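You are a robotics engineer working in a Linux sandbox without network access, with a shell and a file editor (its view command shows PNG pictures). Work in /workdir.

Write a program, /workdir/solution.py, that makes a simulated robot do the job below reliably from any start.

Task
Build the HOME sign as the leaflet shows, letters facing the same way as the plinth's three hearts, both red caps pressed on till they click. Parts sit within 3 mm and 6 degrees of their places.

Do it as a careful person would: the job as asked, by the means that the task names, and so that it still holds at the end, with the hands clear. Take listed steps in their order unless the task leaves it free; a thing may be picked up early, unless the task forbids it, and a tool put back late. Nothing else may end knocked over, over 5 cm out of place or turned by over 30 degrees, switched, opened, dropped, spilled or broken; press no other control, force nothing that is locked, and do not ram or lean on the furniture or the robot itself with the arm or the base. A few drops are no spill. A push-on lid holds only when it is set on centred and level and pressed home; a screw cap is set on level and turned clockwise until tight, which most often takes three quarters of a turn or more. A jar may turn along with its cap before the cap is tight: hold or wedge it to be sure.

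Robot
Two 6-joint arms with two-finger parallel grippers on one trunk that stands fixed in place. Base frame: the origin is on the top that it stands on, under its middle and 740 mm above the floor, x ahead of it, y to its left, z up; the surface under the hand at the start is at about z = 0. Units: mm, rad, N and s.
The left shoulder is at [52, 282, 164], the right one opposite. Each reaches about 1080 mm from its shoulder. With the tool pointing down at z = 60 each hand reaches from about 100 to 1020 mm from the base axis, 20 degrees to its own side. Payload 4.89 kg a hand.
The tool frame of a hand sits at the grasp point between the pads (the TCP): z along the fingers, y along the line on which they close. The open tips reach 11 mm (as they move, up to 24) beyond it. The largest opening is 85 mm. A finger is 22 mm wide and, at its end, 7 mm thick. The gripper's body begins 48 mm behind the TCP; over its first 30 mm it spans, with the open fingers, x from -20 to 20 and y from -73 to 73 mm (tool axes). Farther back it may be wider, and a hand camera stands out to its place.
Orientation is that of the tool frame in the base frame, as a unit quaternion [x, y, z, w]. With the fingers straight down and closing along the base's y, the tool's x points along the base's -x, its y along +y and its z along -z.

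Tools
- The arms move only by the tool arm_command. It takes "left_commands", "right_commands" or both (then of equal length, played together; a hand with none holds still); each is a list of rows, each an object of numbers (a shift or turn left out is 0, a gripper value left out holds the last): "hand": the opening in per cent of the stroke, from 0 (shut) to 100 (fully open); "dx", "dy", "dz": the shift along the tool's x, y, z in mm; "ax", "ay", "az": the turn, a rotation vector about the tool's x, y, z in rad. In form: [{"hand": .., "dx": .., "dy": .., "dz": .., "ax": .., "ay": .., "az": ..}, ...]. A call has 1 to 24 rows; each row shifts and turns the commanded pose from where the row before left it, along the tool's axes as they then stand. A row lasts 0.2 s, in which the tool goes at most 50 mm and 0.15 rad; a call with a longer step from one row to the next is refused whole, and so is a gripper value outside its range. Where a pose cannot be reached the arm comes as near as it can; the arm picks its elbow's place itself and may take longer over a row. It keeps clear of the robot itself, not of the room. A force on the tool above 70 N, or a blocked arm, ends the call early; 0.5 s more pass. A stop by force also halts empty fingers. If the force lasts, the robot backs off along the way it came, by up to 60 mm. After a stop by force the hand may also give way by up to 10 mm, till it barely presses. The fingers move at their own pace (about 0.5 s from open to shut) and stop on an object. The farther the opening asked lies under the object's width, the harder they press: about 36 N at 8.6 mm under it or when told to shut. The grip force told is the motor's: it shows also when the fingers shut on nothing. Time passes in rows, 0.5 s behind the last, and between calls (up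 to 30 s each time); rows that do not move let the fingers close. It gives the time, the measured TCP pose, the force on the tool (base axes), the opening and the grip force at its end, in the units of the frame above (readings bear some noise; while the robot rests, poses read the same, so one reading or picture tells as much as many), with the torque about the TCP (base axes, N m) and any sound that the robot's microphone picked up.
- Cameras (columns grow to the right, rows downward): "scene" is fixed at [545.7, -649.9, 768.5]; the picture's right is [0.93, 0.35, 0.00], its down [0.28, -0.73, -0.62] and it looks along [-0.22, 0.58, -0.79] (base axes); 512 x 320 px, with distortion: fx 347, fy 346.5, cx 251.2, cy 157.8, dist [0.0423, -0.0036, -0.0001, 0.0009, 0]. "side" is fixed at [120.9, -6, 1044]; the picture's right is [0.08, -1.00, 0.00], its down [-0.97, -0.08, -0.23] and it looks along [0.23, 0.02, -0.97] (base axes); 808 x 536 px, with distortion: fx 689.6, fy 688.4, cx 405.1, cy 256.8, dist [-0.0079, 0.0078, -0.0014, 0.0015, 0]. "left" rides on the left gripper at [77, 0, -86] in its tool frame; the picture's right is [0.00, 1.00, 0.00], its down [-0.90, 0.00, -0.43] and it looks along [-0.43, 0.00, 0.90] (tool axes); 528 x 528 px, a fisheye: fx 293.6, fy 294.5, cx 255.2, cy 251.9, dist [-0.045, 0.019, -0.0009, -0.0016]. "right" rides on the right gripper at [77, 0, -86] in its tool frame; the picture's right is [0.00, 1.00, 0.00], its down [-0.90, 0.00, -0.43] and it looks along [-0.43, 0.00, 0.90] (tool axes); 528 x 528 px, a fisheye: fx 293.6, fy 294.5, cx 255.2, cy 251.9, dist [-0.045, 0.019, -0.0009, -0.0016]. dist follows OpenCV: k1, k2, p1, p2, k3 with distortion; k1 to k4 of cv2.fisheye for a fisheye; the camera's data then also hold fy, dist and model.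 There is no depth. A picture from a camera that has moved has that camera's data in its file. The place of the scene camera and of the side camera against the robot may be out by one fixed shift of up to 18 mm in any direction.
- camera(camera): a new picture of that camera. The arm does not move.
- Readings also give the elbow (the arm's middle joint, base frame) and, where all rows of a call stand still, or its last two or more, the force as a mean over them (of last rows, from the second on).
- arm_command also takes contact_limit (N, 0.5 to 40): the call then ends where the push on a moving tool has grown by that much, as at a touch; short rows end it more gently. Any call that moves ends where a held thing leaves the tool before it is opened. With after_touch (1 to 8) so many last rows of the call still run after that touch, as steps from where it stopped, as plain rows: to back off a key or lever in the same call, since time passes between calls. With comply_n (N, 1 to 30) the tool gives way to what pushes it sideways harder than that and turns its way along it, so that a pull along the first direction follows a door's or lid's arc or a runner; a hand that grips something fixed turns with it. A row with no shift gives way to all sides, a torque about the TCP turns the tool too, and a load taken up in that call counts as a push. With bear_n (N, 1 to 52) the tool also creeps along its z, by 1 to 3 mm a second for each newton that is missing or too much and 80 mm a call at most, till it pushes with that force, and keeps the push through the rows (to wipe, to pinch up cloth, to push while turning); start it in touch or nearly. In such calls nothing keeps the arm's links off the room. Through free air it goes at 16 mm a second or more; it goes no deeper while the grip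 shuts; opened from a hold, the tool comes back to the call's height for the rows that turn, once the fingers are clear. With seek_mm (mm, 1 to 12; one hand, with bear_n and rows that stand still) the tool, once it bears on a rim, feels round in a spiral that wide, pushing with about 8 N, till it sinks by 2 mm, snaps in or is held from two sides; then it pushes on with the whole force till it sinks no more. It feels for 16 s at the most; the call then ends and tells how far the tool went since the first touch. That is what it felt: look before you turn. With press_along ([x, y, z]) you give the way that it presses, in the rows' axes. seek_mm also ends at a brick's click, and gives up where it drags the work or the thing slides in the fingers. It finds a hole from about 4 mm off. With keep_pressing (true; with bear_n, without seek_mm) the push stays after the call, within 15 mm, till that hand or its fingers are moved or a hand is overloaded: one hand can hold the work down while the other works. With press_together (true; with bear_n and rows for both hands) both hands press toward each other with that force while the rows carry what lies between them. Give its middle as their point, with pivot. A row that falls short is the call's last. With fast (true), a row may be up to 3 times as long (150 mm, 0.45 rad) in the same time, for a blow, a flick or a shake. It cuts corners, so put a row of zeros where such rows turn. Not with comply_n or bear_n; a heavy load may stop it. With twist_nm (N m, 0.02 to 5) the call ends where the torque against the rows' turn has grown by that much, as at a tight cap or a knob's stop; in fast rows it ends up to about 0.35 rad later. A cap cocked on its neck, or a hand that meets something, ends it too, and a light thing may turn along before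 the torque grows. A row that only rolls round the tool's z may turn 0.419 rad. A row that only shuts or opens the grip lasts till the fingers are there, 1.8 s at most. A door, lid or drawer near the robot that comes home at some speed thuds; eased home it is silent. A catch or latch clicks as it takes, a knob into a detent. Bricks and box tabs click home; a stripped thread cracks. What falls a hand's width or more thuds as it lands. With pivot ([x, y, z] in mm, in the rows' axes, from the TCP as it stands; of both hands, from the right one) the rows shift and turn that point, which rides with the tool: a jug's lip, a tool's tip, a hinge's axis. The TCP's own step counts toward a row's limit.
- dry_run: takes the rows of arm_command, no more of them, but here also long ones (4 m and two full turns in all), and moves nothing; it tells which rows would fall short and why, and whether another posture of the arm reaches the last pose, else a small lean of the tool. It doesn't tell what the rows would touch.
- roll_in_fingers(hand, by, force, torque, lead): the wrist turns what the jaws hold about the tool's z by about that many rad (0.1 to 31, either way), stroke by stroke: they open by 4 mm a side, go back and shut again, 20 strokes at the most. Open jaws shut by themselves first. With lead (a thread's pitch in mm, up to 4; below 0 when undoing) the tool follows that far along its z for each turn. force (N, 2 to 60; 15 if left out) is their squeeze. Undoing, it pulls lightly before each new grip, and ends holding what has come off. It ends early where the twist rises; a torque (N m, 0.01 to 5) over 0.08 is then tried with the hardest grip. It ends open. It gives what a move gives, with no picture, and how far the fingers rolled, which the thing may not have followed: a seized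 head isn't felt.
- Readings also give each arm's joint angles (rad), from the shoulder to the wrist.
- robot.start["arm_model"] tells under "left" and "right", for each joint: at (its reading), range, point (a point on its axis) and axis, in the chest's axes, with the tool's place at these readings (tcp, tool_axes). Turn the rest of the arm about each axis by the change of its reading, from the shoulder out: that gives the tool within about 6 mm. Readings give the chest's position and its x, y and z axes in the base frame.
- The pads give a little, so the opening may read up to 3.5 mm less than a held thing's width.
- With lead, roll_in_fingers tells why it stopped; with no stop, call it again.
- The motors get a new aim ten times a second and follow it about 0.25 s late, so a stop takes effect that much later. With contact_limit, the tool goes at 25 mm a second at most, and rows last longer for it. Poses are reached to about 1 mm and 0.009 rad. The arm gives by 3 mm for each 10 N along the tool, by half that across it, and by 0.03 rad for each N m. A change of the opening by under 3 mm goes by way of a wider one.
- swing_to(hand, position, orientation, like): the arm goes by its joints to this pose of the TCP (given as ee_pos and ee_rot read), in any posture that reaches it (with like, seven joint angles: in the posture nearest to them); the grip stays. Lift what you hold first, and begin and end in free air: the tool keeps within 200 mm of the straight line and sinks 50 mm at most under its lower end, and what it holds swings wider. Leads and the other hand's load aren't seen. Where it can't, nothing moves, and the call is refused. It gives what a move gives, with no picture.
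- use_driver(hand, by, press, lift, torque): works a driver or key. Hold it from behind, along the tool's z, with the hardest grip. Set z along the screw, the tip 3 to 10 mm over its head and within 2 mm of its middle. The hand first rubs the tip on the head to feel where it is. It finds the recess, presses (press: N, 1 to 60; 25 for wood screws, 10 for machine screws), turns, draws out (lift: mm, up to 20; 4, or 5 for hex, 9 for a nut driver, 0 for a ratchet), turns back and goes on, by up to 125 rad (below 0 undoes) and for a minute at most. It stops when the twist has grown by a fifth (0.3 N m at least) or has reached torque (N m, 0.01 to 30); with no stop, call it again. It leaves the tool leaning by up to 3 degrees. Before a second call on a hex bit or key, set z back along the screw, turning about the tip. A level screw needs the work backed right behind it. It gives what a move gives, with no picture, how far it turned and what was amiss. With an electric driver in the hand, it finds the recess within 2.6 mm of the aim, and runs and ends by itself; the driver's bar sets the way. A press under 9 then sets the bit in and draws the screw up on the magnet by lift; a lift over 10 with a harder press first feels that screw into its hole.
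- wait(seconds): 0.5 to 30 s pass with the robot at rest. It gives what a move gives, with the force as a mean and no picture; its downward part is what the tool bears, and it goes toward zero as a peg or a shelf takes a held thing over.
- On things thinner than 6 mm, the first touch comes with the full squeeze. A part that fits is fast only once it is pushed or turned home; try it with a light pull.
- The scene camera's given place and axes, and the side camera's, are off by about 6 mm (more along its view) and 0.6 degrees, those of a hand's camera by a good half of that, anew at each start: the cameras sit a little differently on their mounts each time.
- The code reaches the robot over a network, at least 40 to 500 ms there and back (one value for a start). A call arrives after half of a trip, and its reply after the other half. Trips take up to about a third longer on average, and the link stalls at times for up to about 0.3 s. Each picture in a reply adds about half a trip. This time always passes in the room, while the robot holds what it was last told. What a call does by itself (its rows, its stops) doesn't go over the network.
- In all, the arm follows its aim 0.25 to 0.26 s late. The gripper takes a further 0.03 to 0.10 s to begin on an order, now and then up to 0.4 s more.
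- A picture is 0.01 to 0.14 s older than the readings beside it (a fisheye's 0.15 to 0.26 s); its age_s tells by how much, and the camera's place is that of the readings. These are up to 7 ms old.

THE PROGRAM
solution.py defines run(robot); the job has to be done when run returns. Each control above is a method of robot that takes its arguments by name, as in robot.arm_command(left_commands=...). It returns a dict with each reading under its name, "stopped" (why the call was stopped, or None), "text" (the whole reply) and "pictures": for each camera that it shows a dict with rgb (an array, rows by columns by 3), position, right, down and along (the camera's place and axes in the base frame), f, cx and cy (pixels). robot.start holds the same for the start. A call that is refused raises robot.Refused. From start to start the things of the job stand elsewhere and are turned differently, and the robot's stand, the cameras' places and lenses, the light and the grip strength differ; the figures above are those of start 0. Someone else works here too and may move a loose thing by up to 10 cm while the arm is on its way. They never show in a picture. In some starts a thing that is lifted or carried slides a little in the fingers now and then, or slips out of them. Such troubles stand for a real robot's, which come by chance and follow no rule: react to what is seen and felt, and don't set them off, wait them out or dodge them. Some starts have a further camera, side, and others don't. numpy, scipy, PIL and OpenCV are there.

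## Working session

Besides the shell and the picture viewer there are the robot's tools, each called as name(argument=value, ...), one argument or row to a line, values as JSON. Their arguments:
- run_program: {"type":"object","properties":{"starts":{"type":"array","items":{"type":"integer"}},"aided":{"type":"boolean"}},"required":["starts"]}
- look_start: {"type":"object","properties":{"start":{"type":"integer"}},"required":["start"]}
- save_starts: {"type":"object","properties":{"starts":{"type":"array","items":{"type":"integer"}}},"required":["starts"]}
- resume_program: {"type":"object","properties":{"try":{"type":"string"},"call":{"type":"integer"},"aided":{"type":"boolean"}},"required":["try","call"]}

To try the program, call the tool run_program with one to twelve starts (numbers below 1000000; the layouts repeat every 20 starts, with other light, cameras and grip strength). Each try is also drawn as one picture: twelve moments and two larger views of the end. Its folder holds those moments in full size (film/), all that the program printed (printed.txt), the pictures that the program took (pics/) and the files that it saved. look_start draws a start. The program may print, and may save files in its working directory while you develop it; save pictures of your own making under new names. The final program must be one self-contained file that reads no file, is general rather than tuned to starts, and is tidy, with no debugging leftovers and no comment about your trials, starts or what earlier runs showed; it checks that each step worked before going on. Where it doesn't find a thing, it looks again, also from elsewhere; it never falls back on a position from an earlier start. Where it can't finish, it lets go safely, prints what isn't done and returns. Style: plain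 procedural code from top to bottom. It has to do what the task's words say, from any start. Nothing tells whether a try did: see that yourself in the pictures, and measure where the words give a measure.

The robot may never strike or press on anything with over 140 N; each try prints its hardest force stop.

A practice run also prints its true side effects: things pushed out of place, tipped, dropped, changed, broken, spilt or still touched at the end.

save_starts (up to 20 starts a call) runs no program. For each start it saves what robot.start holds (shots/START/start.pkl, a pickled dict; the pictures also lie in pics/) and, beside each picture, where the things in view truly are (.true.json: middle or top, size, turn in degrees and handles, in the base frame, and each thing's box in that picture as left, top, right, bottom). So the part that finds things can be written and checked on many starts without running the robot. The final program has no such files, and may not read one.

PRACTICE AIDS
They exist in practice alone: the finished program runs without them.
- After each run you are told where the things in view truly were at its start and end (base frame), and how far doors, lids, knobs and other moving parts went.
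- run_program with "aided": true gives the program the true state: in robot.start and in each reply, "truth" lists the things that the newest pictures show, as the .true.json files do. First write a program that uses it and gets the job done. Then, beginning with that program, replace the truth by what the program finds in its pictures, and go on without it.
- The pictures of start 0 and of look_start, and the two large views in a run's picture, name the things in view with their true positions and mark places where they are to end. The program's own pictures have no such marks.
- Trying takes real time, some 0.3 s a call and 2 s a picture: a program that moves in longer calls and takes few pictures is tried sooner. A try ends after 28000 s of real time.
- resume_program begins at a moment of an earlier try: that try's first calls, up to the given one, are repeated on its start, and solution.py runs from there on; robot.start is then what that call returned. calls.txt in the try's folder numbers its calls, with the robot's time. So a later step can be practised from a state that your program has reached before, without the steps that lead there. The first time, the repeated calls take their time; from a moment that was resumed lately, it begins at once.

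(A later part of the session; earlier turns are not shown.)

```bash
cd /workdir/w; cat src/p0*.py src/p1*.py src/p2*.py
```

```text
"""Builds the HOME sign: four letter blocks onto the plinth's dowels, then the rail, then two caps.

Everything is measured with the hand cameras. Poses are 4x4 matrices in the base frame; mm and rad.
A thing's own frame has z up along its hole; the letter, and the plinth's hearts, face its -y.
"""
import itertools
from types import SimpleNamespace

import cv2
import numpy as np
from scipy.spatial.transform import Rotation

HANDS = ("left", "right")
SIDE = {"left": 1.0, "right": -1.0}
X, Y, Z = np.eye(3)


class Trouble(Exception):
    """A step did not work out; the job looks at the table again and has another go."""


# ---------------------------------------------------------------- poses

def pose(p=(0, 0, 0), turn=(0, 0, 0)):
    """A pose from a position and a rotation vector or matrix."""
    T = np.eye(4)
    turn = np.asarray(turn, float)
    T[:3, :3] = turn if turn.ndim == 2 else cv2.Rodrigues(turn.reshape(3, 1))[0]
    T[:3, 3] = p
    return T


def inverse(T):
    return pose(-T[:3, :3].T @ T[:3, 3], T[:3, :3].T)


def apply(T, points):
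    return np.asarray(points, float) @ T[:3, :3].T + T[:3, 3]


def shifted(T, by):
    return pose(T[:3, 3] + by, T[:3, :3])


def rotation_vector(R):
    return Rotation.from_matrix(R).as_rotvec()


def apart(A, B):
    """Distance and angle between two poses."""
    return np.linalg.norm(A[:3, 3] - B[:3, 3]), np.linalg.norm(rotation_vector(A[:3, :3].T @ B[:3, :3]))


def unit(v):
    return v / np.maximum(np.linalg.norm(v, axis=-1, keepdims=True), 1e-9)


def pointing_down(p, yaw=0.0, lean=0.0):
    """A tool pose with the fingers down, leaned about their closing line; at yaw 0 the camera is on the near side."""
    return pose(p, yaw * Z) @ pose(turn=(np.pi + lean) * Y)


# ---------------------------------------------------------------- arms

def read_arm(start):
    """Link lengths and joint ranges of the left arm; the right one is its mirror image."""
    model = start["arm_model"]["left"]
    base, shoulder, _, elbow, wrist1, wrist2, wrist3 = np.array(model["point"])
    across, ahead, along = np.array([model["axis"][1], model["axis"][5], model["tool_axes"][2]])

    def in_plane(v):
        return np.linalg.norm(v - (v @ across) * across)

    limits = np.delete(model["range"], 2, axis=0)
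    limits[2, 1] = 2.78   # an elbow folded farther brings the wrist against the shoulder
    return SimpleNamespace(base=base + start["chest position"], upper=in_plane(elbow - shoulder),
                           fore=in_plane(wrist1 - elbow), offset=abs((wrist2 - base) @ across),
                           wrist=abs((wrist3 - wrist2) @ ahead), tool=(model["tcp"] - wrist2) @ along, limits=limits)


def mirrored(hand, T):
    M = np.diag([1, SIDE[hand], 1, 1])
    return M @ T @ M


def forward(arm, hand, q):
    """The tool pose at these six joint angles."""
    T = pose(arm.base, -q[0] * Z) @ pose(turn=q[1] * Y) @ pose(arm.upper * Z, q[2] * Y)
    T = T @ pose(arm.fore * Z, -q[3] * Y) @ pose((arm.wrist, -arm.offset, 0), (q[4] - np.pi / 2) * X)
    return mirrored(hand, T @ pose(-arm.tool * Z, q[5] * Z) @ pose(turn=np.pi * Y))


def joints(arm, hand, T, margin=0.0):
    """The joint angles for a tool pose, elbow up, or None where it is out of range."""
    T = mirrored(hand, T)
    x, z = T[:3, 0], T[:3, 2]
    centre = T[:3, 3] - arm.tool * z - arm.base
    radius = np.hypot(centre[0], centre[1])
    if radius < arm.offset + 20:
        return None
    heading = np.arctan2(centre[1], centre[0]) + np.arcsin(arm.offset / radius)
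    ahead = np.array([np.cos(heading), np.sin(heading), 0])
    across = np.array([-ahead[1], ahead[0], 0])
    axis = unit(np.cross(z, across))
    wrist = centre - arm.wrist * axis
    out, up = wrist @ ahead, wrist[2]
    bend = (out ** 2 + up ** 2 - arm.upper ** 2 - arm.fore ** 2) / (2 * arm.upper * arm.fore)
    if abs(bend) > 1 - margin:
        return None
    elbow = np.arccos(bend)
    shoulder = np.arctan2(out, up) - np.arctan2(arm.fore * np.sin(elbow), arm.upper + arm.fore * bend)
    q = np.array([-heading, shoulder, elbow, shoulder + elbow - np.arctan2(-axis[2], axis @ ahead),
                  np.pi / 2 + np.arctan2(z @ across, z @ np.cross(across, axis)),
                  np.arctan2(np.cross(z, axis) @ x, -axis @ x)])
    return q if np.all((q > arm.limits[:, 0] + margin) & (q < arm.limits[:, 1] - margin)) else None


def tool_pose(job, hand):
    return pose(job.reading[hand + "_ee_pos"], Rotation.from_quat(job.reading[hand + "_ee_rot"]).as_matrix())


def opening(job, hand):
    return job.reading[hand + "_grip_width"]


def force(job, hand):
    return np.array(job.reading[hand + "_contact_force"])


def rows_through(poses):
    rows = []
    for A, B in zip(poses, poses[1:]):
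        step = inverse(A) @ B
        values = [*step[:3, 3], *rotation_vector(step[:3, :3])]
        rows.append(dict(zip(("dx", "dy", "dz", "ax", "ay", "az"), map(float, values))))
    return rows


def between(A, B, s):
    turn = rotation_vector(A[:3, :3].T @ B[:3, :3])
    return pose((1 - s) * A[:3, 3] + s * B[:3, 3], A[:3, :3]) @ pose(turn=s * turn)


def eased(poses, step):
    """Poses one row apart along a chain of poses, slow at both ends."""
    gaps = [apart(A, B) for A, B in zip(poses, poses[1:])]
    marks = np.cumsum([0] + [max(d / step, a / 0.14, 1e-6) for d, a in gaps])
    count = int(np.ceil(marks[-1] + 2)) if marks[-1] > 0.3 else 1
    speed = np.minimum(1, np.minimum(np.arange(count) + 1, count - np.arange(count)) / 3)
    out = [poses[0]]
    for at in np.cumsum(speed) / speed.sum() * marks[-1]:
        i = min(np.searchsorted(marks, at) - 1, len(gaps) - 1)
        out.append(between(poses[i], poses[i + 1], (at - marks[i]) / (marks[i + 1] - marks[i])))
    return out


def command(job, hand, rows, **options):
    """Plays the rows and tells why they were stopped, or None."""
    for first in range(0, len(rows), 24):
        try:
            job.reading = job.robot.arm_command(**{hand + "_commands": rows[first:first + 24]}, **options)
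        except job.robot.Refused as refusal:
            raise Trouble(f"the {hand} arm refused a move: {refusal}")
        heard = job.reading["text"].partition("heard:")[2].partition("\n")[0]
        job.clicked = job.clicked or "snap" in heard or "click" in heard
        if job.reading["stopped"]:
            break
    return job.reading["stopped"]


def follow(job, hand, poses, step=45.0):
    """Moves through free air along the poses."""
    for chain in (list(poses), [poses[-1]]):
        stopped = command(job, hand, rows_through(eased([tool_pose(job, hand)] + chain, step)) + [{"dx": 0.0}])
        distance, angle = apart(tool_pose(job, hand), poses[-1])
        if not stopped and distance < 12 and angle < 0.06:
            return
        if stopped or distance > 30:
            break
    raise Trouble(f"the {hand} hand did not arrive: {stopped or 'it fell short'}")


def set_opening(job, hand, width):
    command(job, hand, [{"hand": float(np.clip(width / 0.85, 0, 100))}])


def sweep(arm, hand, A, B, straight):
    """Poses from A to B, in a line or round the arm's base, with the wrist turning the way that its range allows."""
    qa, qb = joints(arm, hand, A, -0.01), joints(arm, hand, B)
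    if qa is None or qb is None:
        return [B]
    count = int(max(apart(A, B)[0] / 70, np.abs(qa - qb).max() / 0.45)) + 1
    poses = []
    for s in np.arange(1, count) / count:
        T = forward(arm, hand, (1 - s) * qa + s * qb)
        line = (1 - s) * A[:3, 3] + s * B[:3, 3]
        T[:3, 3] = line if straight else (T[0, 3], T[1, 3], line[2])
        poses.append(T)
    return poses + [B]


def rehearse(job, hand, poses):
    """What the robot says about the arm following these poses without meeting itself."""
    picks = np.unique(np.linspace(0, len(poses) - 1, 24).round().astype(int))
    try:
        rows = rows_through([tool_pose(job, hand)] + [poses[i] for i in picks])
        return job.robot.dry_run(**{hand + "_commands": rows})["text"]
    except job.robot.Refused as refusal:
        return f"would fall short: {refusal}"


def parking_pose(arm, hand):
    """High up and turned inward, which swings the shoulder back out of the other arm's way."""
    return forward(arm, hand, np.array([0.44, -0.2, 1.0, 0.8, np.pi / 2, 0.44]))


# ---------------------------------------------------------------- the kit

BLOCKS = {"H block": -78.0, "heart block": -26.0, "M block": 26.0, "E block": 78.0}   # dowel's x on the plinth
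CAPS = ("first cap", "second cap")
PARTS = (*BLOCKS, "rail", *CAPS)
TRAYS = ("first tray", "second tray")
COLOUR = {"plinth": "brown", "H block": "black", "heart block": "white", "M block": "blue", "E block": "purple",
          "rail": "brown", "first cap": "red", "second cap": "red", "first tray": "green", "second tray": "green"}
HALF = {"plinth": (120, 42.5, 15), "block": (22, 22, 22), "rail": (108, 13, 6), "cap": (11, 11, 10.5),
        "tray": (140, 160, 8)}
HALF = {kind: np.array(half, float) for kind, half in HALF.items()}
REST_HEIGHT = {"plinth": 19.0, "block": 24.5, "rail": 15.0, "cap": 13.0, "tray": 8.0}   # of the middle, roughly
EDGE_RADIUS = {"plinth": 1.2, "block": 0.8, "rail": 0.7, "tray": 0.5}
HOLES = {"block": [(0.0, 4.75)], "rail": [(-78.0, 4.95), (78.0, 4.95)]}   # x and radius
STROKES = {"H block": (6.5, [[(-9, -14), (-9, 14)], [(9, -14), (9, 14)], [(-9, 0), (9, 0)]]),   # pen width, lines
           "heart block": (16, [[(-8, 6), (0, -5), (8, 6)]]),
           "M block": (6.5, [[(-12, -14), (-12, 13), (0, -6), (12, 13), (12, -14)]]),
           "E block": (6.5, [[(8, 13), (-9, 13), (-9, -13), (8, -13)], [(-9, 0), (7, 0)]]),
           "plinth": (8, [[(x - 3.5, 2.5), (x, -2.5), (x + 3.5, 2.5)] for x in (-26, 0, 26)])}
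DOWEL_RADIUS = 4.0
TRAY_FLOOR, TRAY_RIM = 5.0, 4.5
LEAFLET_WIDTH, LEAFLET_LENGTH, LEAFLET_SLOPE = 420.0, 322.0, np.radians(55)
CAMERA_MOUNT = pose((77, 0, -86), [[0, -0.9026, -0.4305], [1, 0, 0], [0, -0.4305, 0.9026]])


def kind_of(name):
    return name.split()[-1]


def dowel_tip(x):
    """Height of a dowel's tip over the plinth's middle: the outer two are long."""
    return 80.0 if abs(x) > 50 else 45.0


def box(T, low, high):
    """A box between two corners given in the frame T, as its pose and half size."""
    low, high = np.array(low, float), np.array(high, float)
    return T @ pose((low + high) / 2), np.abs(high - low) / 2


ROBOT_BODY = [box(pose(), (-100, -50, 0), (50, 50, 25)), box(pose(), (-60, -30, 0), (30, 30, 1100))] \
    + [box(pose((60, y, 0)), (-85, -85, 0), (85, 85, 230)) for y in (-420, 420)]


def solids(name, T):
    """A thing as a list of boxes."""
    kind = kind_of(name)
    if kind == "leaflet":
        depth, half = LEAFLET_LENGTH * np.cos(LEAFLET_SLOPE), LEAFLET_WIDTH / 2
        return [box(T @ pose(turn=-LEAFLET_SLOPE * Y), (0, -half, -150), (LEAFLET_LENGTH, half, 0)),
                box(T, (depth + 15, -1500, 0), (depth + 300, 1500, 1500))]   # the wall behind it
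    hx, hy, hz = HALF[kind]
    if kind == "tray":
        boxes = [box(T, (-hx, -hy, -hz), (hx, hy, TRAY_FLOOR - hz))]
        for s in (-1, 1):   # the rims, and the two ribs that a tray may have
            boxes += [box(T, (s * hx, -hy, -hz), (s * (hx - TRAY_RIM), hy, hz)),
                      box(T, (-hx, s * hy, -hz), (hx, s * (hy - TRAY_RIM), hz)),
                      box(T, (s * 41, -50, -hz), (s * 49, 50, 5))]
        return boxes
    boxes = [(T, HALF[kind])]
    if kind == "plinth":
        r = DOWEL_RADIUS
        boxes += [box(T, (x - r, -r, hz), (x + r, r, dowel_tip(x))) for x in BLOCKS.values()]
    return boxes


def seats(name):
    """The poses on the plinth in which a part is in its place."""
    if name in BLOCKS:
        return [pose((BLOCKS[name], 0, 37))]
    if name == "rail":
        return [pose((0, 0, 65), turn) for turn in Rotation.create_group("D2").as_matrix()]
    return [pose((x, 0, 82.3), yaw * Z) for x in (-78, 78) for yaw in np.arange(24) * np.pi / 12]


def finger_reach(width):
    """How far the fingertips stand out beyond the TCP: they swing on links as they close."""
    return np.sqrt(57.15 ** 2 - (width / 2 - 4.9) ** 2) - 32.3


def finger_solids(T, width):
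    """The fingers and the gripper's front as boxes."""
    y, tip = width / 2, finger_reach(width)
    boxes = [box(T, (-20, -73, -78), (20, 73, -53))]
    for s in (-1, 1):
        boxes += [box(T, (-11, s * y, tip - 38), (11, s * (y + 7.5), tip)),
                  box(T, (-11, s * (y + 7), tip - 38), (11, s * (y + 14), tip - 13)),
                  box(T, (-19, s * (y - 2), -48), (19, s * (y + 31), tip - 40))]
    return boxes


def hand_solids(T, width):
    """The whole hand as boxes: fingers, body, camera and the case on the far side."""
    return finger_solids(T, width) + [box(T, (-42, -45, -245), (42, 45, -70)), box(T, (40, -24, -130), (104, 24, -66)),
                                      box(T, (-85, -30, -150), (-40, 30, -80))]


def arm_solids(arm, hand, q):
    """Upper arm, forearm and wrist as boxes."""
    upper = pose(arm.base, -q[0] * Z) @ pose(turn=q[1] * Y)
    fore = upper @ pose(arm.upper * Z, q[2] * Y)
    wrist = fore @ pose(arm.fore * Z, -q[3] * Y)
    boxes = [box(upper, (-60, -200, -40), (60, -75, arm.upper + 60)), box(fore, (-55, -75, -60), (55, 55, arm.fore + 45)),
             box(wrist, (-50, -arm.offset - 45, -50), (arm.wrist + 45, 0, 50))]
    return [(mirrored(hand, T), half) for T, half in boxes]


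def stacked(boxes):
    poses = np.array([T for T, _ in boxes])
    return poses[:, :3, :3], poses[:, :3, 3], np.array([half for _, half in boxes])


def extent(boxes):
    """The lowest and the highest x, y and z of the boxes."""
    R, centre, half = stacked(boxes)
    reach = (np.abs(R) @ half[:, :, None])[:, :, 0]
    return (centre - reach).min(0), (centre + reach).max(0)


def behind(eye, points, boxes, grow):
    """Which points the boxes hide from the eye."""
    R, centre, half = stacked(boxes)
    start = (eye - centre)[:, None] @ R
    way = (points - eye)[None] @ R
    way = np.where(np.abs(way) < 1e-9, 1e-9, way)
    reach = (half[:, None] + grow) * np.sign(way)
    enter, leave = ((-reach - start) / way).max(2), ((reach - start) / way).min(2)
    return np.any((enter < leave) & (enter < 1) & (leave > 0), axis=0)


def gaps(first, second):
    """The room between each box of one list and each of another, along their best separating axis."""
    (Ra, ca, ha), (Rb, cb, hb) = stacked(first), stacked(second)
    a, b = np.broadcast_arrays(Ra.transpose(0, 2, 1)[:, None], Rb.transpose(0, 2, 1)[None])
    crossed = np.cross(a[:, :, :, None], b[:, :, None]).reshape(len(ca), len(cb), 9, 3)
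    axes = np.concatenate([a, b, unit(crossed + 1e-7 * Z)], axis=2)
    spans = np.abs(axes @ Ra[:, None]) @ ha[:, None, :, None] + np.abs(axes @ Rb[None]) @ hb[None, :, :, None]
    return (np.abs(axes @ (cb[None] - ca[:, None])[..., None]) - spans).max(axis=(2, 3))


def circle(angles):
    return np.stack([np.cos(angles), np.sin(angles), 0 * angles], axis=1)


def cap_surface():
    rise = np.linspace(0, np.pi / 2, 10)
    profile = [(10.8, -10.5)] + list(zip(10.9 * np.cos(rise), 0.5 + 9.7 * np.sin(rise)))
    return np.vstack([r * circle(np.linspace(0, 2 * np.pi, 36, endpoint=False)) + z * Z for r, z in profile])


CAP_SURFACE = cap_surface()


def cap_outline(eye):
    ahead = unit(-eye)
    aside = unit(np.cross(ahead, X if abs(ahead[0]) < 0.8 else Y))
    rays = CAP_SURFACE - eye
    flat = np.stack([rays @ aside, rays @ np.cross(ahead, aside)], axis=1) / (rays @ ahead)[:, None]
    hull = cv2.convexHull((1000 * flat).astype(np.float32), returnPoints=False)[:, 0]
    hull = np.append(hull, hull[0])
    length = np.append(0, np.cumsum(np.linalg.norm(np.diff(flat[hull], axis=0), axis=1)))
    at = np.linspace(0, length[-1], 48, endpoint=False)
    points = np.stack([np.interp(at, length, c) for c in CAP_SURFACE[hull].T], axis=1)
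    return [(points, np.roll(points, -1, 0) - np.roll(points, 1, 0), True)]


def box_outline(half, radius, eye, spacing):
    parts = []
    for along in range(3):
        a, b, c = np.roll(np.eye(3), -along, axis=0)
        steps = np.linspace(-1, 1, max(2, int(2 * half[along] / spacing))) * (half[along] - 3)
        for m, n in itertools.product((b, -b), (c, -c)):
            middle = (m + n) * (half - radius)
            sight = unit(eye - middle)
            facing = [(unit(eye - normal * half) @ normal, 2 * np.abs(other) @ half) for normal, other in ((m, n), (n, m))]
            seen = [cosine > 0 for cosine, _ in facing]
            if all(seen) and min(cosine * depth for cosine, depth in facing) > 0.014 * np.linalg.norm(eye):
                out = unit(m + n)
            elif any(seen) and not all(seen):
                out = unit(np.cross(a, sight))
                out = out * np.sign(out @ (m + n))
            else:
                continue
            parts.append((middle + radius * out + steps[:, None] * a, np.tile(a, (len(steps), 1)), not all(seen)))
    return parts


def outline(kind, eye):
    """The edges of a thing as seen from the eye, in the thing's frame: points, directions, and which are its contour."""
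    half = HALF[kind]
    if kind == "cap":
        parts = cap_outline(eye)
    else:
        parts = box_outline(half, EDGE_RADIUS[kind], eye, {"block": 3, "tray": 10}.get(kind, 5))
    if kind == "tray":
        parts = [part for part in parts if part[2]]
    if abs(eye[2]) - half[2] > 0.35 * np.linalg.norm(eye):
        ring = circle(np.linspace(0, 2 * np.pi, 16, endpoint=False))
        for x, radius in HOLES.get(kind, []):
            parts.append((radius * ring + (x, 0, np.sign(eye[2]) * half[2]), np.cross(Z, ring), False))
    if kind == "plinth":
        for x in BLOCKS.values():
            away = unit((x * X - eye) * (1, 1, 0))
            heights = np.arange(dowel_tip(x) - 4, half[2] + 6, -4)
            for side in (np.cross(Z, away), np.cross(away, Z)):
                parts.append((x * X + DOWEL_RADIUS * side + heights[:, None] * Z, np.tile(Z, (len(heights), 1)), False))
            rim = circle(np.arctan2(away[1], away[0]) + np.linspace(-0.9, 0.9, 7))
            parts.append((3.3 * rim + (x, 0, dowel_tip(x)), np.cross(Z, rim), False))
    return (np.vstack([p[0] for p in parts]), unit(np.vstack([p[1] for p in parts])),
            np.concatenate([np.full(len(p[0]), p[2]) for p in parts]))
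```

```bash
cd /workdir/w; cat src/p3*.py src/p4*.py
```

```text
# ---------------------------------------------------------------- pictures

def make_view(job, hand, picture):
    """A hand camera's picture, freed of its colour cast, with all that is needed to measure in it."""
    axes = np.column_stack([picture["right"], picture["down"], picture["along"]])
    rgb = cv2.GaussianBlur(np.asarray(picture["rgb"], np.float32), (0, 0), 0.6)
    if hand not in job.white:
        job.white[hand] = white_balance(rgb)
    lit = cv2.erode((cv2.blur(rgb.max(2), (5, 5)) > 12).astype(np.uint8), np.ones((9, 9), np.uint8))
    lit = cv2.fillConvexPoly(np.zeros_like(lit), cv2.convexHull(cv2.findNonZero(lit)), 1)
    lit = cv2.erode(lit, np.ones((7, 7), np.uint8), borderValue=0)
    rgb = rgb / job.white[hand]
    level = np.percentile(rgb[:rgb.shape[0] // 2, :, 1][lit[:rgb.shape[0] // 2] > 0], 65)
    rgb = rgb * np.float32(150 / level)
    return SimpleNamespace(hand=hand, given=pose(picture["position"], Rotation.from_matrix(axes).as_matrix()),
                           lens=picture, rgb=rgb, lit=lit, colours=colour_maps(rgb), greenness=greenness(rgb),
                           fingers=finger_solids(tool_pose(job, hand), opening(job, hand)))


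def white_balance(rgb):
    """The colour cast of a picture that shows mostly the grey table."""
    pixels = rgb[:rgb.shape[0] // 2:3, ::3].reshape(-1, 3)
    pixels = pixels[(pixels.min(1) > 40) & (pixels.max(1) < 245)]
    tint = np.log(pixels[:, [0, 2]] / pixels[:, [1]])
    tint = tint[(np.abs(tint[:, 0] - tint[:, 1]) < 0.4) & (np.abs(tint.sum(1)) < 0.5)]
    tint = tint[tint.sum(1) > np.percentile(tint.sum(1), 85) - 0.15]   # leaves out the green trays
    red, blue = np.exp(np.median(tint, axis=0))
    return np.array([red, 1, blue], np.float32)


def ramp(values, zero, one):
    return np.clip((values - zero) / (one - zero), 0, 1)


def greenness(rgb):
    logs = np.log(cv2.GaussianBlur(rgb, (0, 0), 0.8) + 8)
    return 60 * ramp(logs[..., [1]] - logs[..., [0, 2]], 0.01, 0.13)


def colour_maps(rgb):
    """For each colour of the kit, how much each pixel looks like it, from 0 to 1."""
    logs = np.log(cv2.GaussianBlur(rgb, (0, 0), 0.6) + 8)
    red, blue, light = logs[..., 0] - logs[..., 1], logs[..., 2] - logs[..., 1], logs.max(2) - np.float32(np.log(158))
    cool = cv2.GaussianBlur(blue - red, (0, 0), 1.0)   # the white block is a little bluer than the table
    white = ramp(cool, 0.025, 0.05) * ramp(cool, 0.17, 0.12) * ramp(light, -0.65, -0.4) + ramp(light, 0.35, 0.45)
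    return {"green": ramp(red, -0.03, -0.07) * ramp(blue, -0.02, -0.06),
            "brown": ramp(red, 0.04, 0.09) * ramp(blue, -0.01, -0.06) * ramp(red, 0.7, 0.5),
            "blue": ramp(red, -0.06, -0.12) * ramp(blue, 0.08, 0.14),
            "purple": ramp(red, -0.06, 0.0) * ramp(blue, 0.16, 0.26) * ramp(red - blue, 0.15, 0.0),
            "red": ramp(red, 0.45, 0.75),
            "black": ramp(light, -0.5, -0.75) * ramp(np.abs(red), 0.17, 0.1) * ramp(np.abs(blue - 0.06), 0.2, 0.13),
            "white": np.minimum(1, white * ramp(np.abs(red), 0.09, 0.06) + 0.6 * ramp(red, 0.45, 0.75))}   # with its heart


def camera_pose(job, view):
    return view.given @ job.mount[view.hand]


def distorted(lens, angle):
    return angle * np.polyval([*lens["dist"][3::-1], 1], angle * angle)


def project(lens, camera, points):
    """Pixels of points in a fisheye picture."""
    local = (points - camera[:3, 3]) @ camera[:3, :3]
    off_axis = np.maximum(np.hypot(local[..., 0], local[..., 1]), 1e-9)
    scale = distorted(lens, np.minimum(np.arctan2(off_axis, local[..., 2]), 1.5)) / off_axis
    return local[..., :2] * scale[..., None] * (lens["f"], lens["fy"]) + (lens["cx"], lens["cy"])


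def onto_plane(lens, camera, pixels, height):
    """Where the rays through these pixels meet a level plane."""
    flat = (pixels - (lens["cx"], lens["cy"])) / (lens["f"], lens["fy"])
    angles = np.linspace(0, 1.5, 200)
    angle = np.interp(np.linalg.norm(flat, axis=1), distorted(lens, angles), angles)
    rays = np.column_stack([unit(flat) * np.sin(angle)[:, None], np.cos(angle)]) @ camera[:3, :3].T
    return camera[:3, 3] + rays * ((height - camera[2, 3]) / np.minimum(rays[:, 2], -0.01))[:, None]


def sample(image, pixels, method=cv2.INTER_LINEAR):
    """The image's values at a table of pixels."""
    return cv2.remap(image, pixels.astype(np.float32), None, method)


def places(job):
    """The poses of all things whose place is known: lying about, seated on the plinth or held."""
    known = dict(job.things)
    if "plinth" in known:
        known.update({name: known["plinth"] @ T for name, T in job.seated.items()})
    if job.held:
        known[job.held] = tool_pose(job, job.hand) @ job.grip
    return known


def visible(job, view, points, name=None, grow=1.5):
    """Which points show in the picture: inside it, and not behind the fingers or a known thing other than name."""
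    camera = camera_pose(job, view)
    boxes = view.fingers + ROBOT_BODY
    for other, T in places(job).items():
        if other != name and kind_of(other) != "tray":
            boxes += solids(other, T)
    inside = sample(view.lit, project(view.lens, camera, points)[None], cv2.INTER_NEAREST)[0] > 0
    return inside & ~behind(camera[:3, 3], points, boxes, grow)


# ---------------------------------------------------------------- finding and measuring

# How far a thing may be from a guess, in x, y, z and in turns about them.
ON_TABLE = (20, 20, 0.05, 0.0002, 0.0002, 0.5)
UPRIGHT = (20, 20, 2, 0.01, 0.01, 0.5)
ANYHOW = (20, 20, 10, 0.3, 0.3, 0.5)
ROUGHLY = (20, 20, 6, 0.012, 0.012, 0.5)   # as seen by a camera that is not calibrated yet
IN_PLACE = (0.5, 0.5, 0.05, 0.0002, 0.0002, 0.005)
LEAST_COLOUR = {"plinth": 0.3, "tray": 0.4, "block": 0.15, "rail": 0.5, "cap": 0.5}


def edge_matches(job, view, name, T, reach):
    """Pairs the visible outline of a thing at T with the picture's edges that lie within reach pixels of it."""
    camera = camera_pose(job, view)
    points, ways, contour = outline(kind_of(name), apply(inverse(T), camera[:3, 3]))
    pixels = project(view.lens, camera, apply(T, points))
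    tangent = unit(project(view.lens, camera, apply(T, points + 0.5 * ways)) - pixels)
    normal = tangent[:, ::-1] * (1, -1)
    offsets = np.arange(-reach - 1, reach + 1.01, 0.25)
    across = pixels[:, None] + offsets[:, None] * normal[:, None]
    image = view.greenness if name in TRAYS else view.rgb   # a rim has many edges side by side, but only one of colour
    profile = sum(sample(image, across + s * tangent[:, None], cv2.INTER_CUBIC) for s in (-0.8, 0.8)) / 2
    slope = np.linalg.norm(profile[:, 4:] - profile[:, :-4], axis=2)
    before, here, after, offsets = slope[:, :-4], slope[:, 2:-2], slope[:, 4:], offsets[4:-4]
    peaks = (here >= slope[:, 1:-3]) & (here > slope[:, 3:-1]) & (here > 3)
    best = np.arange(len(points)), np.argmax(peaks * np.sqrt(here) * np.exp(-(offsets / reach) ** 2), axis=1)
    curve = np.minimum(before[best] - 2 * here[best] + after[best], -1e-6)
    offset = offsets[best[1]] + np.clip(0.25 * (before[best] - after[best]) / curve, -0.3, 0.3)
    seen = visible(job, view, apply(T, points), name)
    strength = seen * peaks[best] * ramp(here[best], 2, 8)
    inward = np.sign(((project(view.lens, camera, T[:3, 3]) - pixels) * normal).sum(1))[:, None] * normal
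    colour = sample(view.colours[COLOUR[name]], pixels[:, None] + [[2.5], [-2.5]] * inward[:, None])
    return SimpleNamespace(points=points, pixels=pixels, normal=normal, offset=offset, strength=strength, seen=seen,
                           colour=(colour[:, 0] - colour[:, 1])[seen & contour])


def nudged(T, by, axes):
    """A pose shifted and turned about its own origin, along the given axes."""
    return pose(T[:3, 3] + axes @ by[:3], pose(turn=axes @ by[3:])[:3, :3] @ T[:3, :3])


def fit(job, name, guess, views, spread, reaches=(5, 4, 3, 2, 2), axes=np.eye(3), calibrate=False):
    """The pose near the guess at which a thing's outline lies best on the pictures' edges.

    With calibrate, the place of the camera on its hand is corrected as well.
    """
    T, hand = guess, views[0].hand
    steps = np.diag([0.01] * 3 + [1e-4] * 3)
    for reach in reaches:
        slopes, offsets, strengths = [], [], []
        for view in views:
            match, camera = edge_matches(job, view, name, T, reach), camera_pose(job, view)
            trials = [(nudged(T, step, axes), camera) for step in steps]
            trials += [(T, camera @ pose(step[:3], step[3:])) for step in steps if calibrate]
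            moves = [project(view.lens, C, apply(P, match.points)) - match.pixels for P, C in trials]
            slopes.append((np.array(moves) * match.normal).sum(2).T / np.resize(steps.diagonal(), len(trials)))
            offsets.append(match.offset)
            strengths.append(match.strength)
        slopes, offsets, strengths = np.vstack(slopes), np.concatenate(offsets), np.concatenate(strengths)
        off = [*(T[:3, 3] - guess[:3, 3]) @ axes, *rotation_vector(T[:3, :3] @ guess[:3, :3].T) @ axes]
        allowed = np.array(spread, float)
        if calibrate:
            off += [*job.mount[hand][:3, 3], *rotation_vector(job.mount[hand][:3, :3])]
            allowed = np.append(allowed, [4] * 3 + [0.01] * 3)
        change = np.zeros(len(off))
        for _ in range(4):
            weights = 2 * strengths / (1 + ((offsets - slopes @ change) / (0.12 * reach ** 1.5)) ** 2) / reach
            prior = 1 / (allowed ** 2 + (off + change) ** 2 / 9)
            change = np.linalg.solve((slopes.T * weights) @ slopes + np.diag(prior), (slopes.T * weights) @ offsets - prior * off)
        T = nudged(T, change[:6], axes)
        if calibrate:
            job.mount[hand] = job.mount[hand] @ pose(change[6:9], change[9:])
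    return T


def evidence(job, name, T, view):
    """How much of a thing at T the picture would show, and how well its edges and colour are borne out, 0 to 1."""
    match = edge_matches(job, view, name, T, 2)
    edges = (match.strength * ramp(np.abs(match.offset), 1.4, 0.5)).sum() / max(match.seen.sum(), 10)
    return SimpleNamespace(shown=match.seen.mean(), edges=edges, colour=match.colour.sum() / max(len(match.colour), 5))


def merit(job, name, T, views):
    found = [evidence(job, name, T, view) for view in views]
    return np.average([e.edges + 0.5 * e.colour for e in found], weights=[e.shown + 0.01 for e in found])


def levelled(T):
    ahead = max(T[:3, 0], T[:3, 1] * 0.5, key=lambda axis: np.hypot(axis[0], axis[1]))
    return pose(T[:3, 3], np.arctan2(ahead[1], ahead[0]) * Z)


def fit_any_tilt(job, name, guess, views):
    """Like fit, for a thing that may lean on something or have fallen over."""
    kind = kind_of(name)
    tilts = {"block": [0.35 * X, 0.35 * Y, -0.35 * X, -0.35 * Y],
             "rail": [a * X + b * Y for a in (-0.4, 0, 0.4, np.pi / 2) for b in (-0.12, 0, 0.12)],
             "cap": [*(np.pi / 2 * circle(np.arange(8) * np.pi / 4)), np.pi * X]}.get(kind, [])
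    flat = fit(job, name, levelled(guess), views, UPRIGHT, (7, 5, 3, 2, 2))
    starts = [guess, flat] + [flat @ pose(turn=tilt) for tilt in tilts]
    options = [fit(job, name, start, views, ANYHOW, (7, 5, 4, 3, 2, 2)) for start in starts]
    best = max(options, key=lambda T: merit(job, name, T, views))
    if merit(job, name, flat, views) > merit(job, name, best, views) - 0.03:
        best = flat
    if kind == "cap":   # it is round: keep its x axis level
        best = best @ pose(turn=-np.arctan2(best[2, 0], best[2, 1]) * Z)
    return best


def marking(name, points):
    """Where letter, hearts and holes make a thing's faces lighter (+1) or darker (-1)."""
    half, (pen, lines) = HALF[kind_of(name)], STROKES[name]
    flat, drawn = points[:, [0, 2]], np.zeros(len(points))
    for line in lines:
        for a, b in zip(np.array(line), np.array(line)[1:]):
            nearest = a + np.clip((flat - a) @ (b - a) / ((b - a) @ (b - a)), 0, 1)[:, None] * (b - a)
            drawn = np.maximum(drawn, ramp(np.linalg.norm(flat - nearest, axis=1), pen / 2 + 1.5, pen / 2 - 1.5))
    drawn *= (points[:, 1] < 0.5 - half[1]) * (-1 if COLOUR[name] == "white" else 1)
    return drawn - (name in BLOCKS) * (np.abs(points[:, 2]) > half[2] - 0.5) * ramp(np.hypot(points[:, 0], points[:, 1]), 6, 3.5)


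def read_faces(job, name, T, views):
    """The pose turned so that the letter, or the hearts, stand upright on its -y face; and how clear that is."""
    half = HALF[kind_of(name)]
    turns = Rotation.create_group("O" if name in BLOCKS else "C2").as_matrix()
    costs = np.array([4.0 * (T[2, :3] @ turn[:, 2] < 0.7) for turn in turns])
    for view, axis, sign in itertools.product(views, range(3) if name in BLOCKS else [1], (-1, 1)):
        camera = camera_pose(job, view)
        steps = [[sign * half[i]] if i == axis else np.arange(4 - min(half[i], 44), min(half[i], 44) - 3, 2) for i in range(3)]
        points = np.array(list(itertools.product(*steps)))
        facing = sign * unit(camera[:3, 3] - apply(T, points.mean(0))) @ T[:3, axis]
        points = points[visible(job, view, apply(T, points), name)]
        if facing < 0.25 or len(points) < 150:
            continue
        shade = np.log(sample(view.rgb, project(view.lens, camera, apply(T, points))[None])[0].min(1) + 15)
        shade = np.clip(shade - shade.mean(), -0.4, 0.4)
        costs += [4 * (facing - 0.15) * len(points) * np.var(shade - 0.5 * marking(name, points @ turn)) for turn in turns]
    best = turns[np.argmin(costs)]
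    alike = [best] + [best @ np.diag([-1, 1, -1])] * (name == "H block")
    others = [cost for cost, turn in zip(costs, turns) if not any(np.allclose(turn, same) for same in alike)]
    return T @ pose(turn=best), min(others) - costs.min()


def colour_scores(job, view, name, image, spots):
    """For rows of x, y, z and yaw: how well the thing's top is filled with its colour, and its surroundings aren't."""
    half, camera = HALF[kind_of(name)], camera_pose(job, view)
    normals = np.repeat([X, Y, -X, -Y], 5, axis=0)
    border = (normals + np.cross(Z, normals) * np.tile(np.linspace(-0.8, 0.8, 5), 4)[:, None]) * half
    if kind_of(name) == "cap":
        border, half = unit(border) * half, half * (1, 1, 0.2)
    cos, sin = np.cos(spots[:, 3:]), np.sin(spots[:, 3:])

    def placed(points):
        x, y, z = np.moveaxis(points, -1, 0)
        return spots[:, None, :3] + np.stack([cos * x - sin * y, sin * x + cos * y, z + 0 * cos], axis=-1)

    facing = ((camera[:3, 3] - placed(border)) * (placed(normals) - spots[:, None, :3])).sum(2) > 0
    inner = placed(np.vstack([border - 3 * normals, 0.5 * border[1::2]]) + half[2] * Z)
    outer = placed(border + 4 * normals + np.where(facing, -half[2], half[2])[..., None] * Z)
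    inner, outer = (sample(image, project(view.lens, camera, points)).mean(1) for points in (inner, outer))
    return (inner[:, 0] / (inner[:, 1] + 0.05) - outer[:, 0] / (outer[:, 1] + 0.05)) * np.minimum(inner[:, 1], outer[:, 1]) ** 0.3


def colour_search(job, view, name, height):
    """The likeliest upright pose of a thing with its middle at this height, from its colour alone, or None."""
    kind, camera, colour = kind_of(name), camera_pose(job, view), view.colours[COLOUR[name]]
    rows, columns = np.mgrid[2:colour.shape[0]:4, 2:colour.shape[1]:4]
    pixels = np.column_stack([columns.ravel(), rows.ravel()])
    points = onto_plane(view.lens, camera, pixels, height)
    free = np.linalg.norm(points - camera[:3, 3], axis=1) < 1.9 * (camera[2, 3] - height)
    for other in TRAYS if kind == "tray" else ():
        if other in job.things:
            free &= ~behind(camera[:3, 3], points, [(job.things[other], HALF[kind])], 15)
    seeds = free & (colour[rows, columns].ravel() > 0.5)
    if seeds.sum() < 5 or visible(job, view, points[seeds], name, 3).sum() < 5:
        return None
    free &= visible(job, view, points, name, 3)
    known = cv2.resize(free.reshape(rows.shape).astype(np.float32), colour.shape[::-1]) * view.lit
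    image = np.dstack([colour * known, known])
    step = max(3, HALF[kind][1] / 6)
    cells = np.unique(np.round(onto_plane(view.lens, camera, pixels[seeds & free], height + HALF[kind][2] / 2)[:, :2] / step), axis=0)
    yaws = {"cap": [0], "block": np.arange(6) * np.pi / 12}.get(kind, np.arange(24) * np.pi / 24)
    random = np.random.default_rng(0)
    spots = random.permutation([(*(cell * step), height, yaw) for cell in random.permutation(cells)[:1000] for yaw in yaws])[:6000]
    for scale in (1.5, 1, 0.5, 0.25):
        best = spots[np.argsort(-colour_scores(job, view, name, image, spots))[:20]]
        spots = np.vstack([best, np.repeat(best, 25, axis=0) + scale * random.normal(size=(25 * len(best), 4)) * (step, step, 0, 0.07)])
    scores = colour_scores(job, view, name, image, spots)
    x, y, z, yaw = spots[np.argmax(scores)]
    return pose((x, y, z), yaw * Z) if scores.max() > 0.35 else None


def contrast(job, views, points, across):
    """How clearly the pictures show an edge through each point, 0 to 1, with the given step leading across it."""
    total, count = np.zeros(points.shape[:2]), np.zeros(points.shape[:2])
    for view in views:
        camera = camera_pose(job, view)
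        first, second = (sample(view.rgb, project(view.lens, camera, points + s * across)) for s in (-1, 1))
        seen = sample(view.lit, project(view.lens, camera, points), cv2.INTER_NEAREST) > 0
        seen &= np.minimum(first.max(2), second.max(2)) > 70
        total += seen * ramp(np.linalg.norm(first - second, axis=2), 4, 25)
        count += seen
    return total / (count + 0.3)


def find_leaflet(job, views):
    """The pose of the leaflet's foot, from its lower edge and its two sides, or None."""
    xs, ys = np.arange(300, 800, 2.0), np.arange(-700, 700, 10.0)
    feet = []
    for yaw in np.radians(np.arange(-8, 8.1, 1)):
        grid = apply(pose(turn=yaw * Z), xs[:, None, None] * X + ys[:, None] * Y)
        lines = cv2.blur(contrast(job, views, grid, 2 * X), (int(LEAFLET_WIDTH / 10), 1), borderType=cv2.BORDER_CONSTANT)
        feet += [(line.max(), x, yaw, line) for x, line in zip(xs, lines)]
    fine, half = np.arange(-700, 700, 2.0), int(LEAFLET_WIDTH / 4)
    best, found = 0.5, None
    for _, x, yaw, line in sorted(feet, key=lambda foot: -foot[0])[:40]:
        foot = pose(turn=yaw * Z) @ pose(x * X)
        grid = apply(foot @ pose(turn=-LEAFLET_SLOPE * Y), fine[:, None, None] * Y + np.arange(5, 200, 10)[:, None] * X)
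        sides = contrast(job, views, grid, 2 * Y).mean(1)
        scores = (np.interp(fine, ys, line)[half:-half] + sides[:-2 * half] + sides[2 * half:]) / 3
        if scores.max() > best:
            best, found = scores.max(), foot @ pose(fine[half + np.argmax(scores)] * Y)
    return found


def work_area(job):
    """The lowest and highest x and y to which the arms may go: near the robot and the kit, where no wall can be."""
    low, high = extent(ROBOT_BODY[:1] + [(T, HALF["tray"]) for name, T in job.things.items() if name in TRAYS])
    return np.array([-350, min(low[1] - 220, -560)]), np.array([900, max(high[1] + 220, 560)])


def plausible(job, view, name, T):
    """Whether a thing that seems to be at T is in the work area, rests on something and is not a patch of another."""
    low, high = work_area(job)
    own, known = solids(name, T)[:1], places(job)
    others = [b for other, P in known.items() if other != name for b in solids(other, P)]
    underside, eye = extent(own)[0][2], camera_pose(job, view)[:3, 3]
    double = {"cap": "heart block", "rail": "plinth"}.get(kind_of(name))
    if double in known and behind(eye, [T[:3, 3] + 45 * unit(T[:3, 3] - eye)], solids(double, known[double])[:1], 2)[0]:
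        return False
    in_area = name in TRAYS or np.all(T[:2, 3] > low + 60) and np.all(T[:2, 3] < high - 60)
    return in_area and underside > -12 and (underside < 20 or gaps(own, others).min() < 5)


def confirmed(job, view, name, T):
    found = evidence(job, name, T, view)
    return found.shown > 0.5 and found.edges > (0.5 if name in TRAYS else 0.62) and found.colour > LEAST_COLOUR[kind_of(name)]


def search(job, view, name):
    """The pose of a thing anywhere in the picture, on the table or on top of the sign, or None."""
    spread = UPRIGHT if name in PARTS else ON_TABLE if name in TRAYS or view.hand in job.calibrated else ROUGHLY
    for rise in (0, 32, 76) if name in PARTS and name not in job.things else (0,):
        guess = colour_search(job, view, name, REST_HEIGHT[kind_of(name)] + rise)
        if guess is not None:
            T = fit(job, name, guess, [view], spread, (5, 4, 3, 2, 2) if name in PARTS else (8, 6, 4, 3, 2, 2))
            if name in PARTS and evidence(job, name, T, view).edges < 0.7:
                T = fit_any_tilt(job, name, T, [view])
            if confirmed(job, view, name, T) and plausible(job, view, name, T):
                return T
    return None


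def still_there(job, view, name):
    """Whether the picture bears out a known thing's place, corrected if need be; forgets a thing that is clearly gone."""
    old = job.things[name]
    before = evidence(job, name, old, view)
    if before.shown > 0.3 and before.edges > 0.65 and name not in TRAYS:
        return True
    T = fit(job, name, old, [view], UPRIGHT if name in PARTS else ON_TABLE, (9, 6, 4, 3, 2, 2))
    if confirmed(job, view, name, T):
        job.things[name] = T
        return True
    if before.shown > 0.8 and before.edges < 0.4 and before.colour < 0.1:
        del job.things[name]
        job.studied.discard(name)
        return False
    return name in TRAYS or before.colour > 0.3


def take_stock(job, view):
    """Brings the known places up to date. A camera that is not calibrated yet only looks for the large things."""
    exact = view.hand in job.calibrated
    for name in (*TRAYS, "plinth", *PARTS * exact):
        if name == job.held or name in job.seated:
            continue
        if name in job.things and (still_there(job, view, name) if exact else name in TRAYS):
            continue
        T = search(job, view, name)
        if T is not None and (name not in job.things or apart(T, job.things[name])[0] < 150):
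            job.things[name] = T
            job.studied.discard(name)
```

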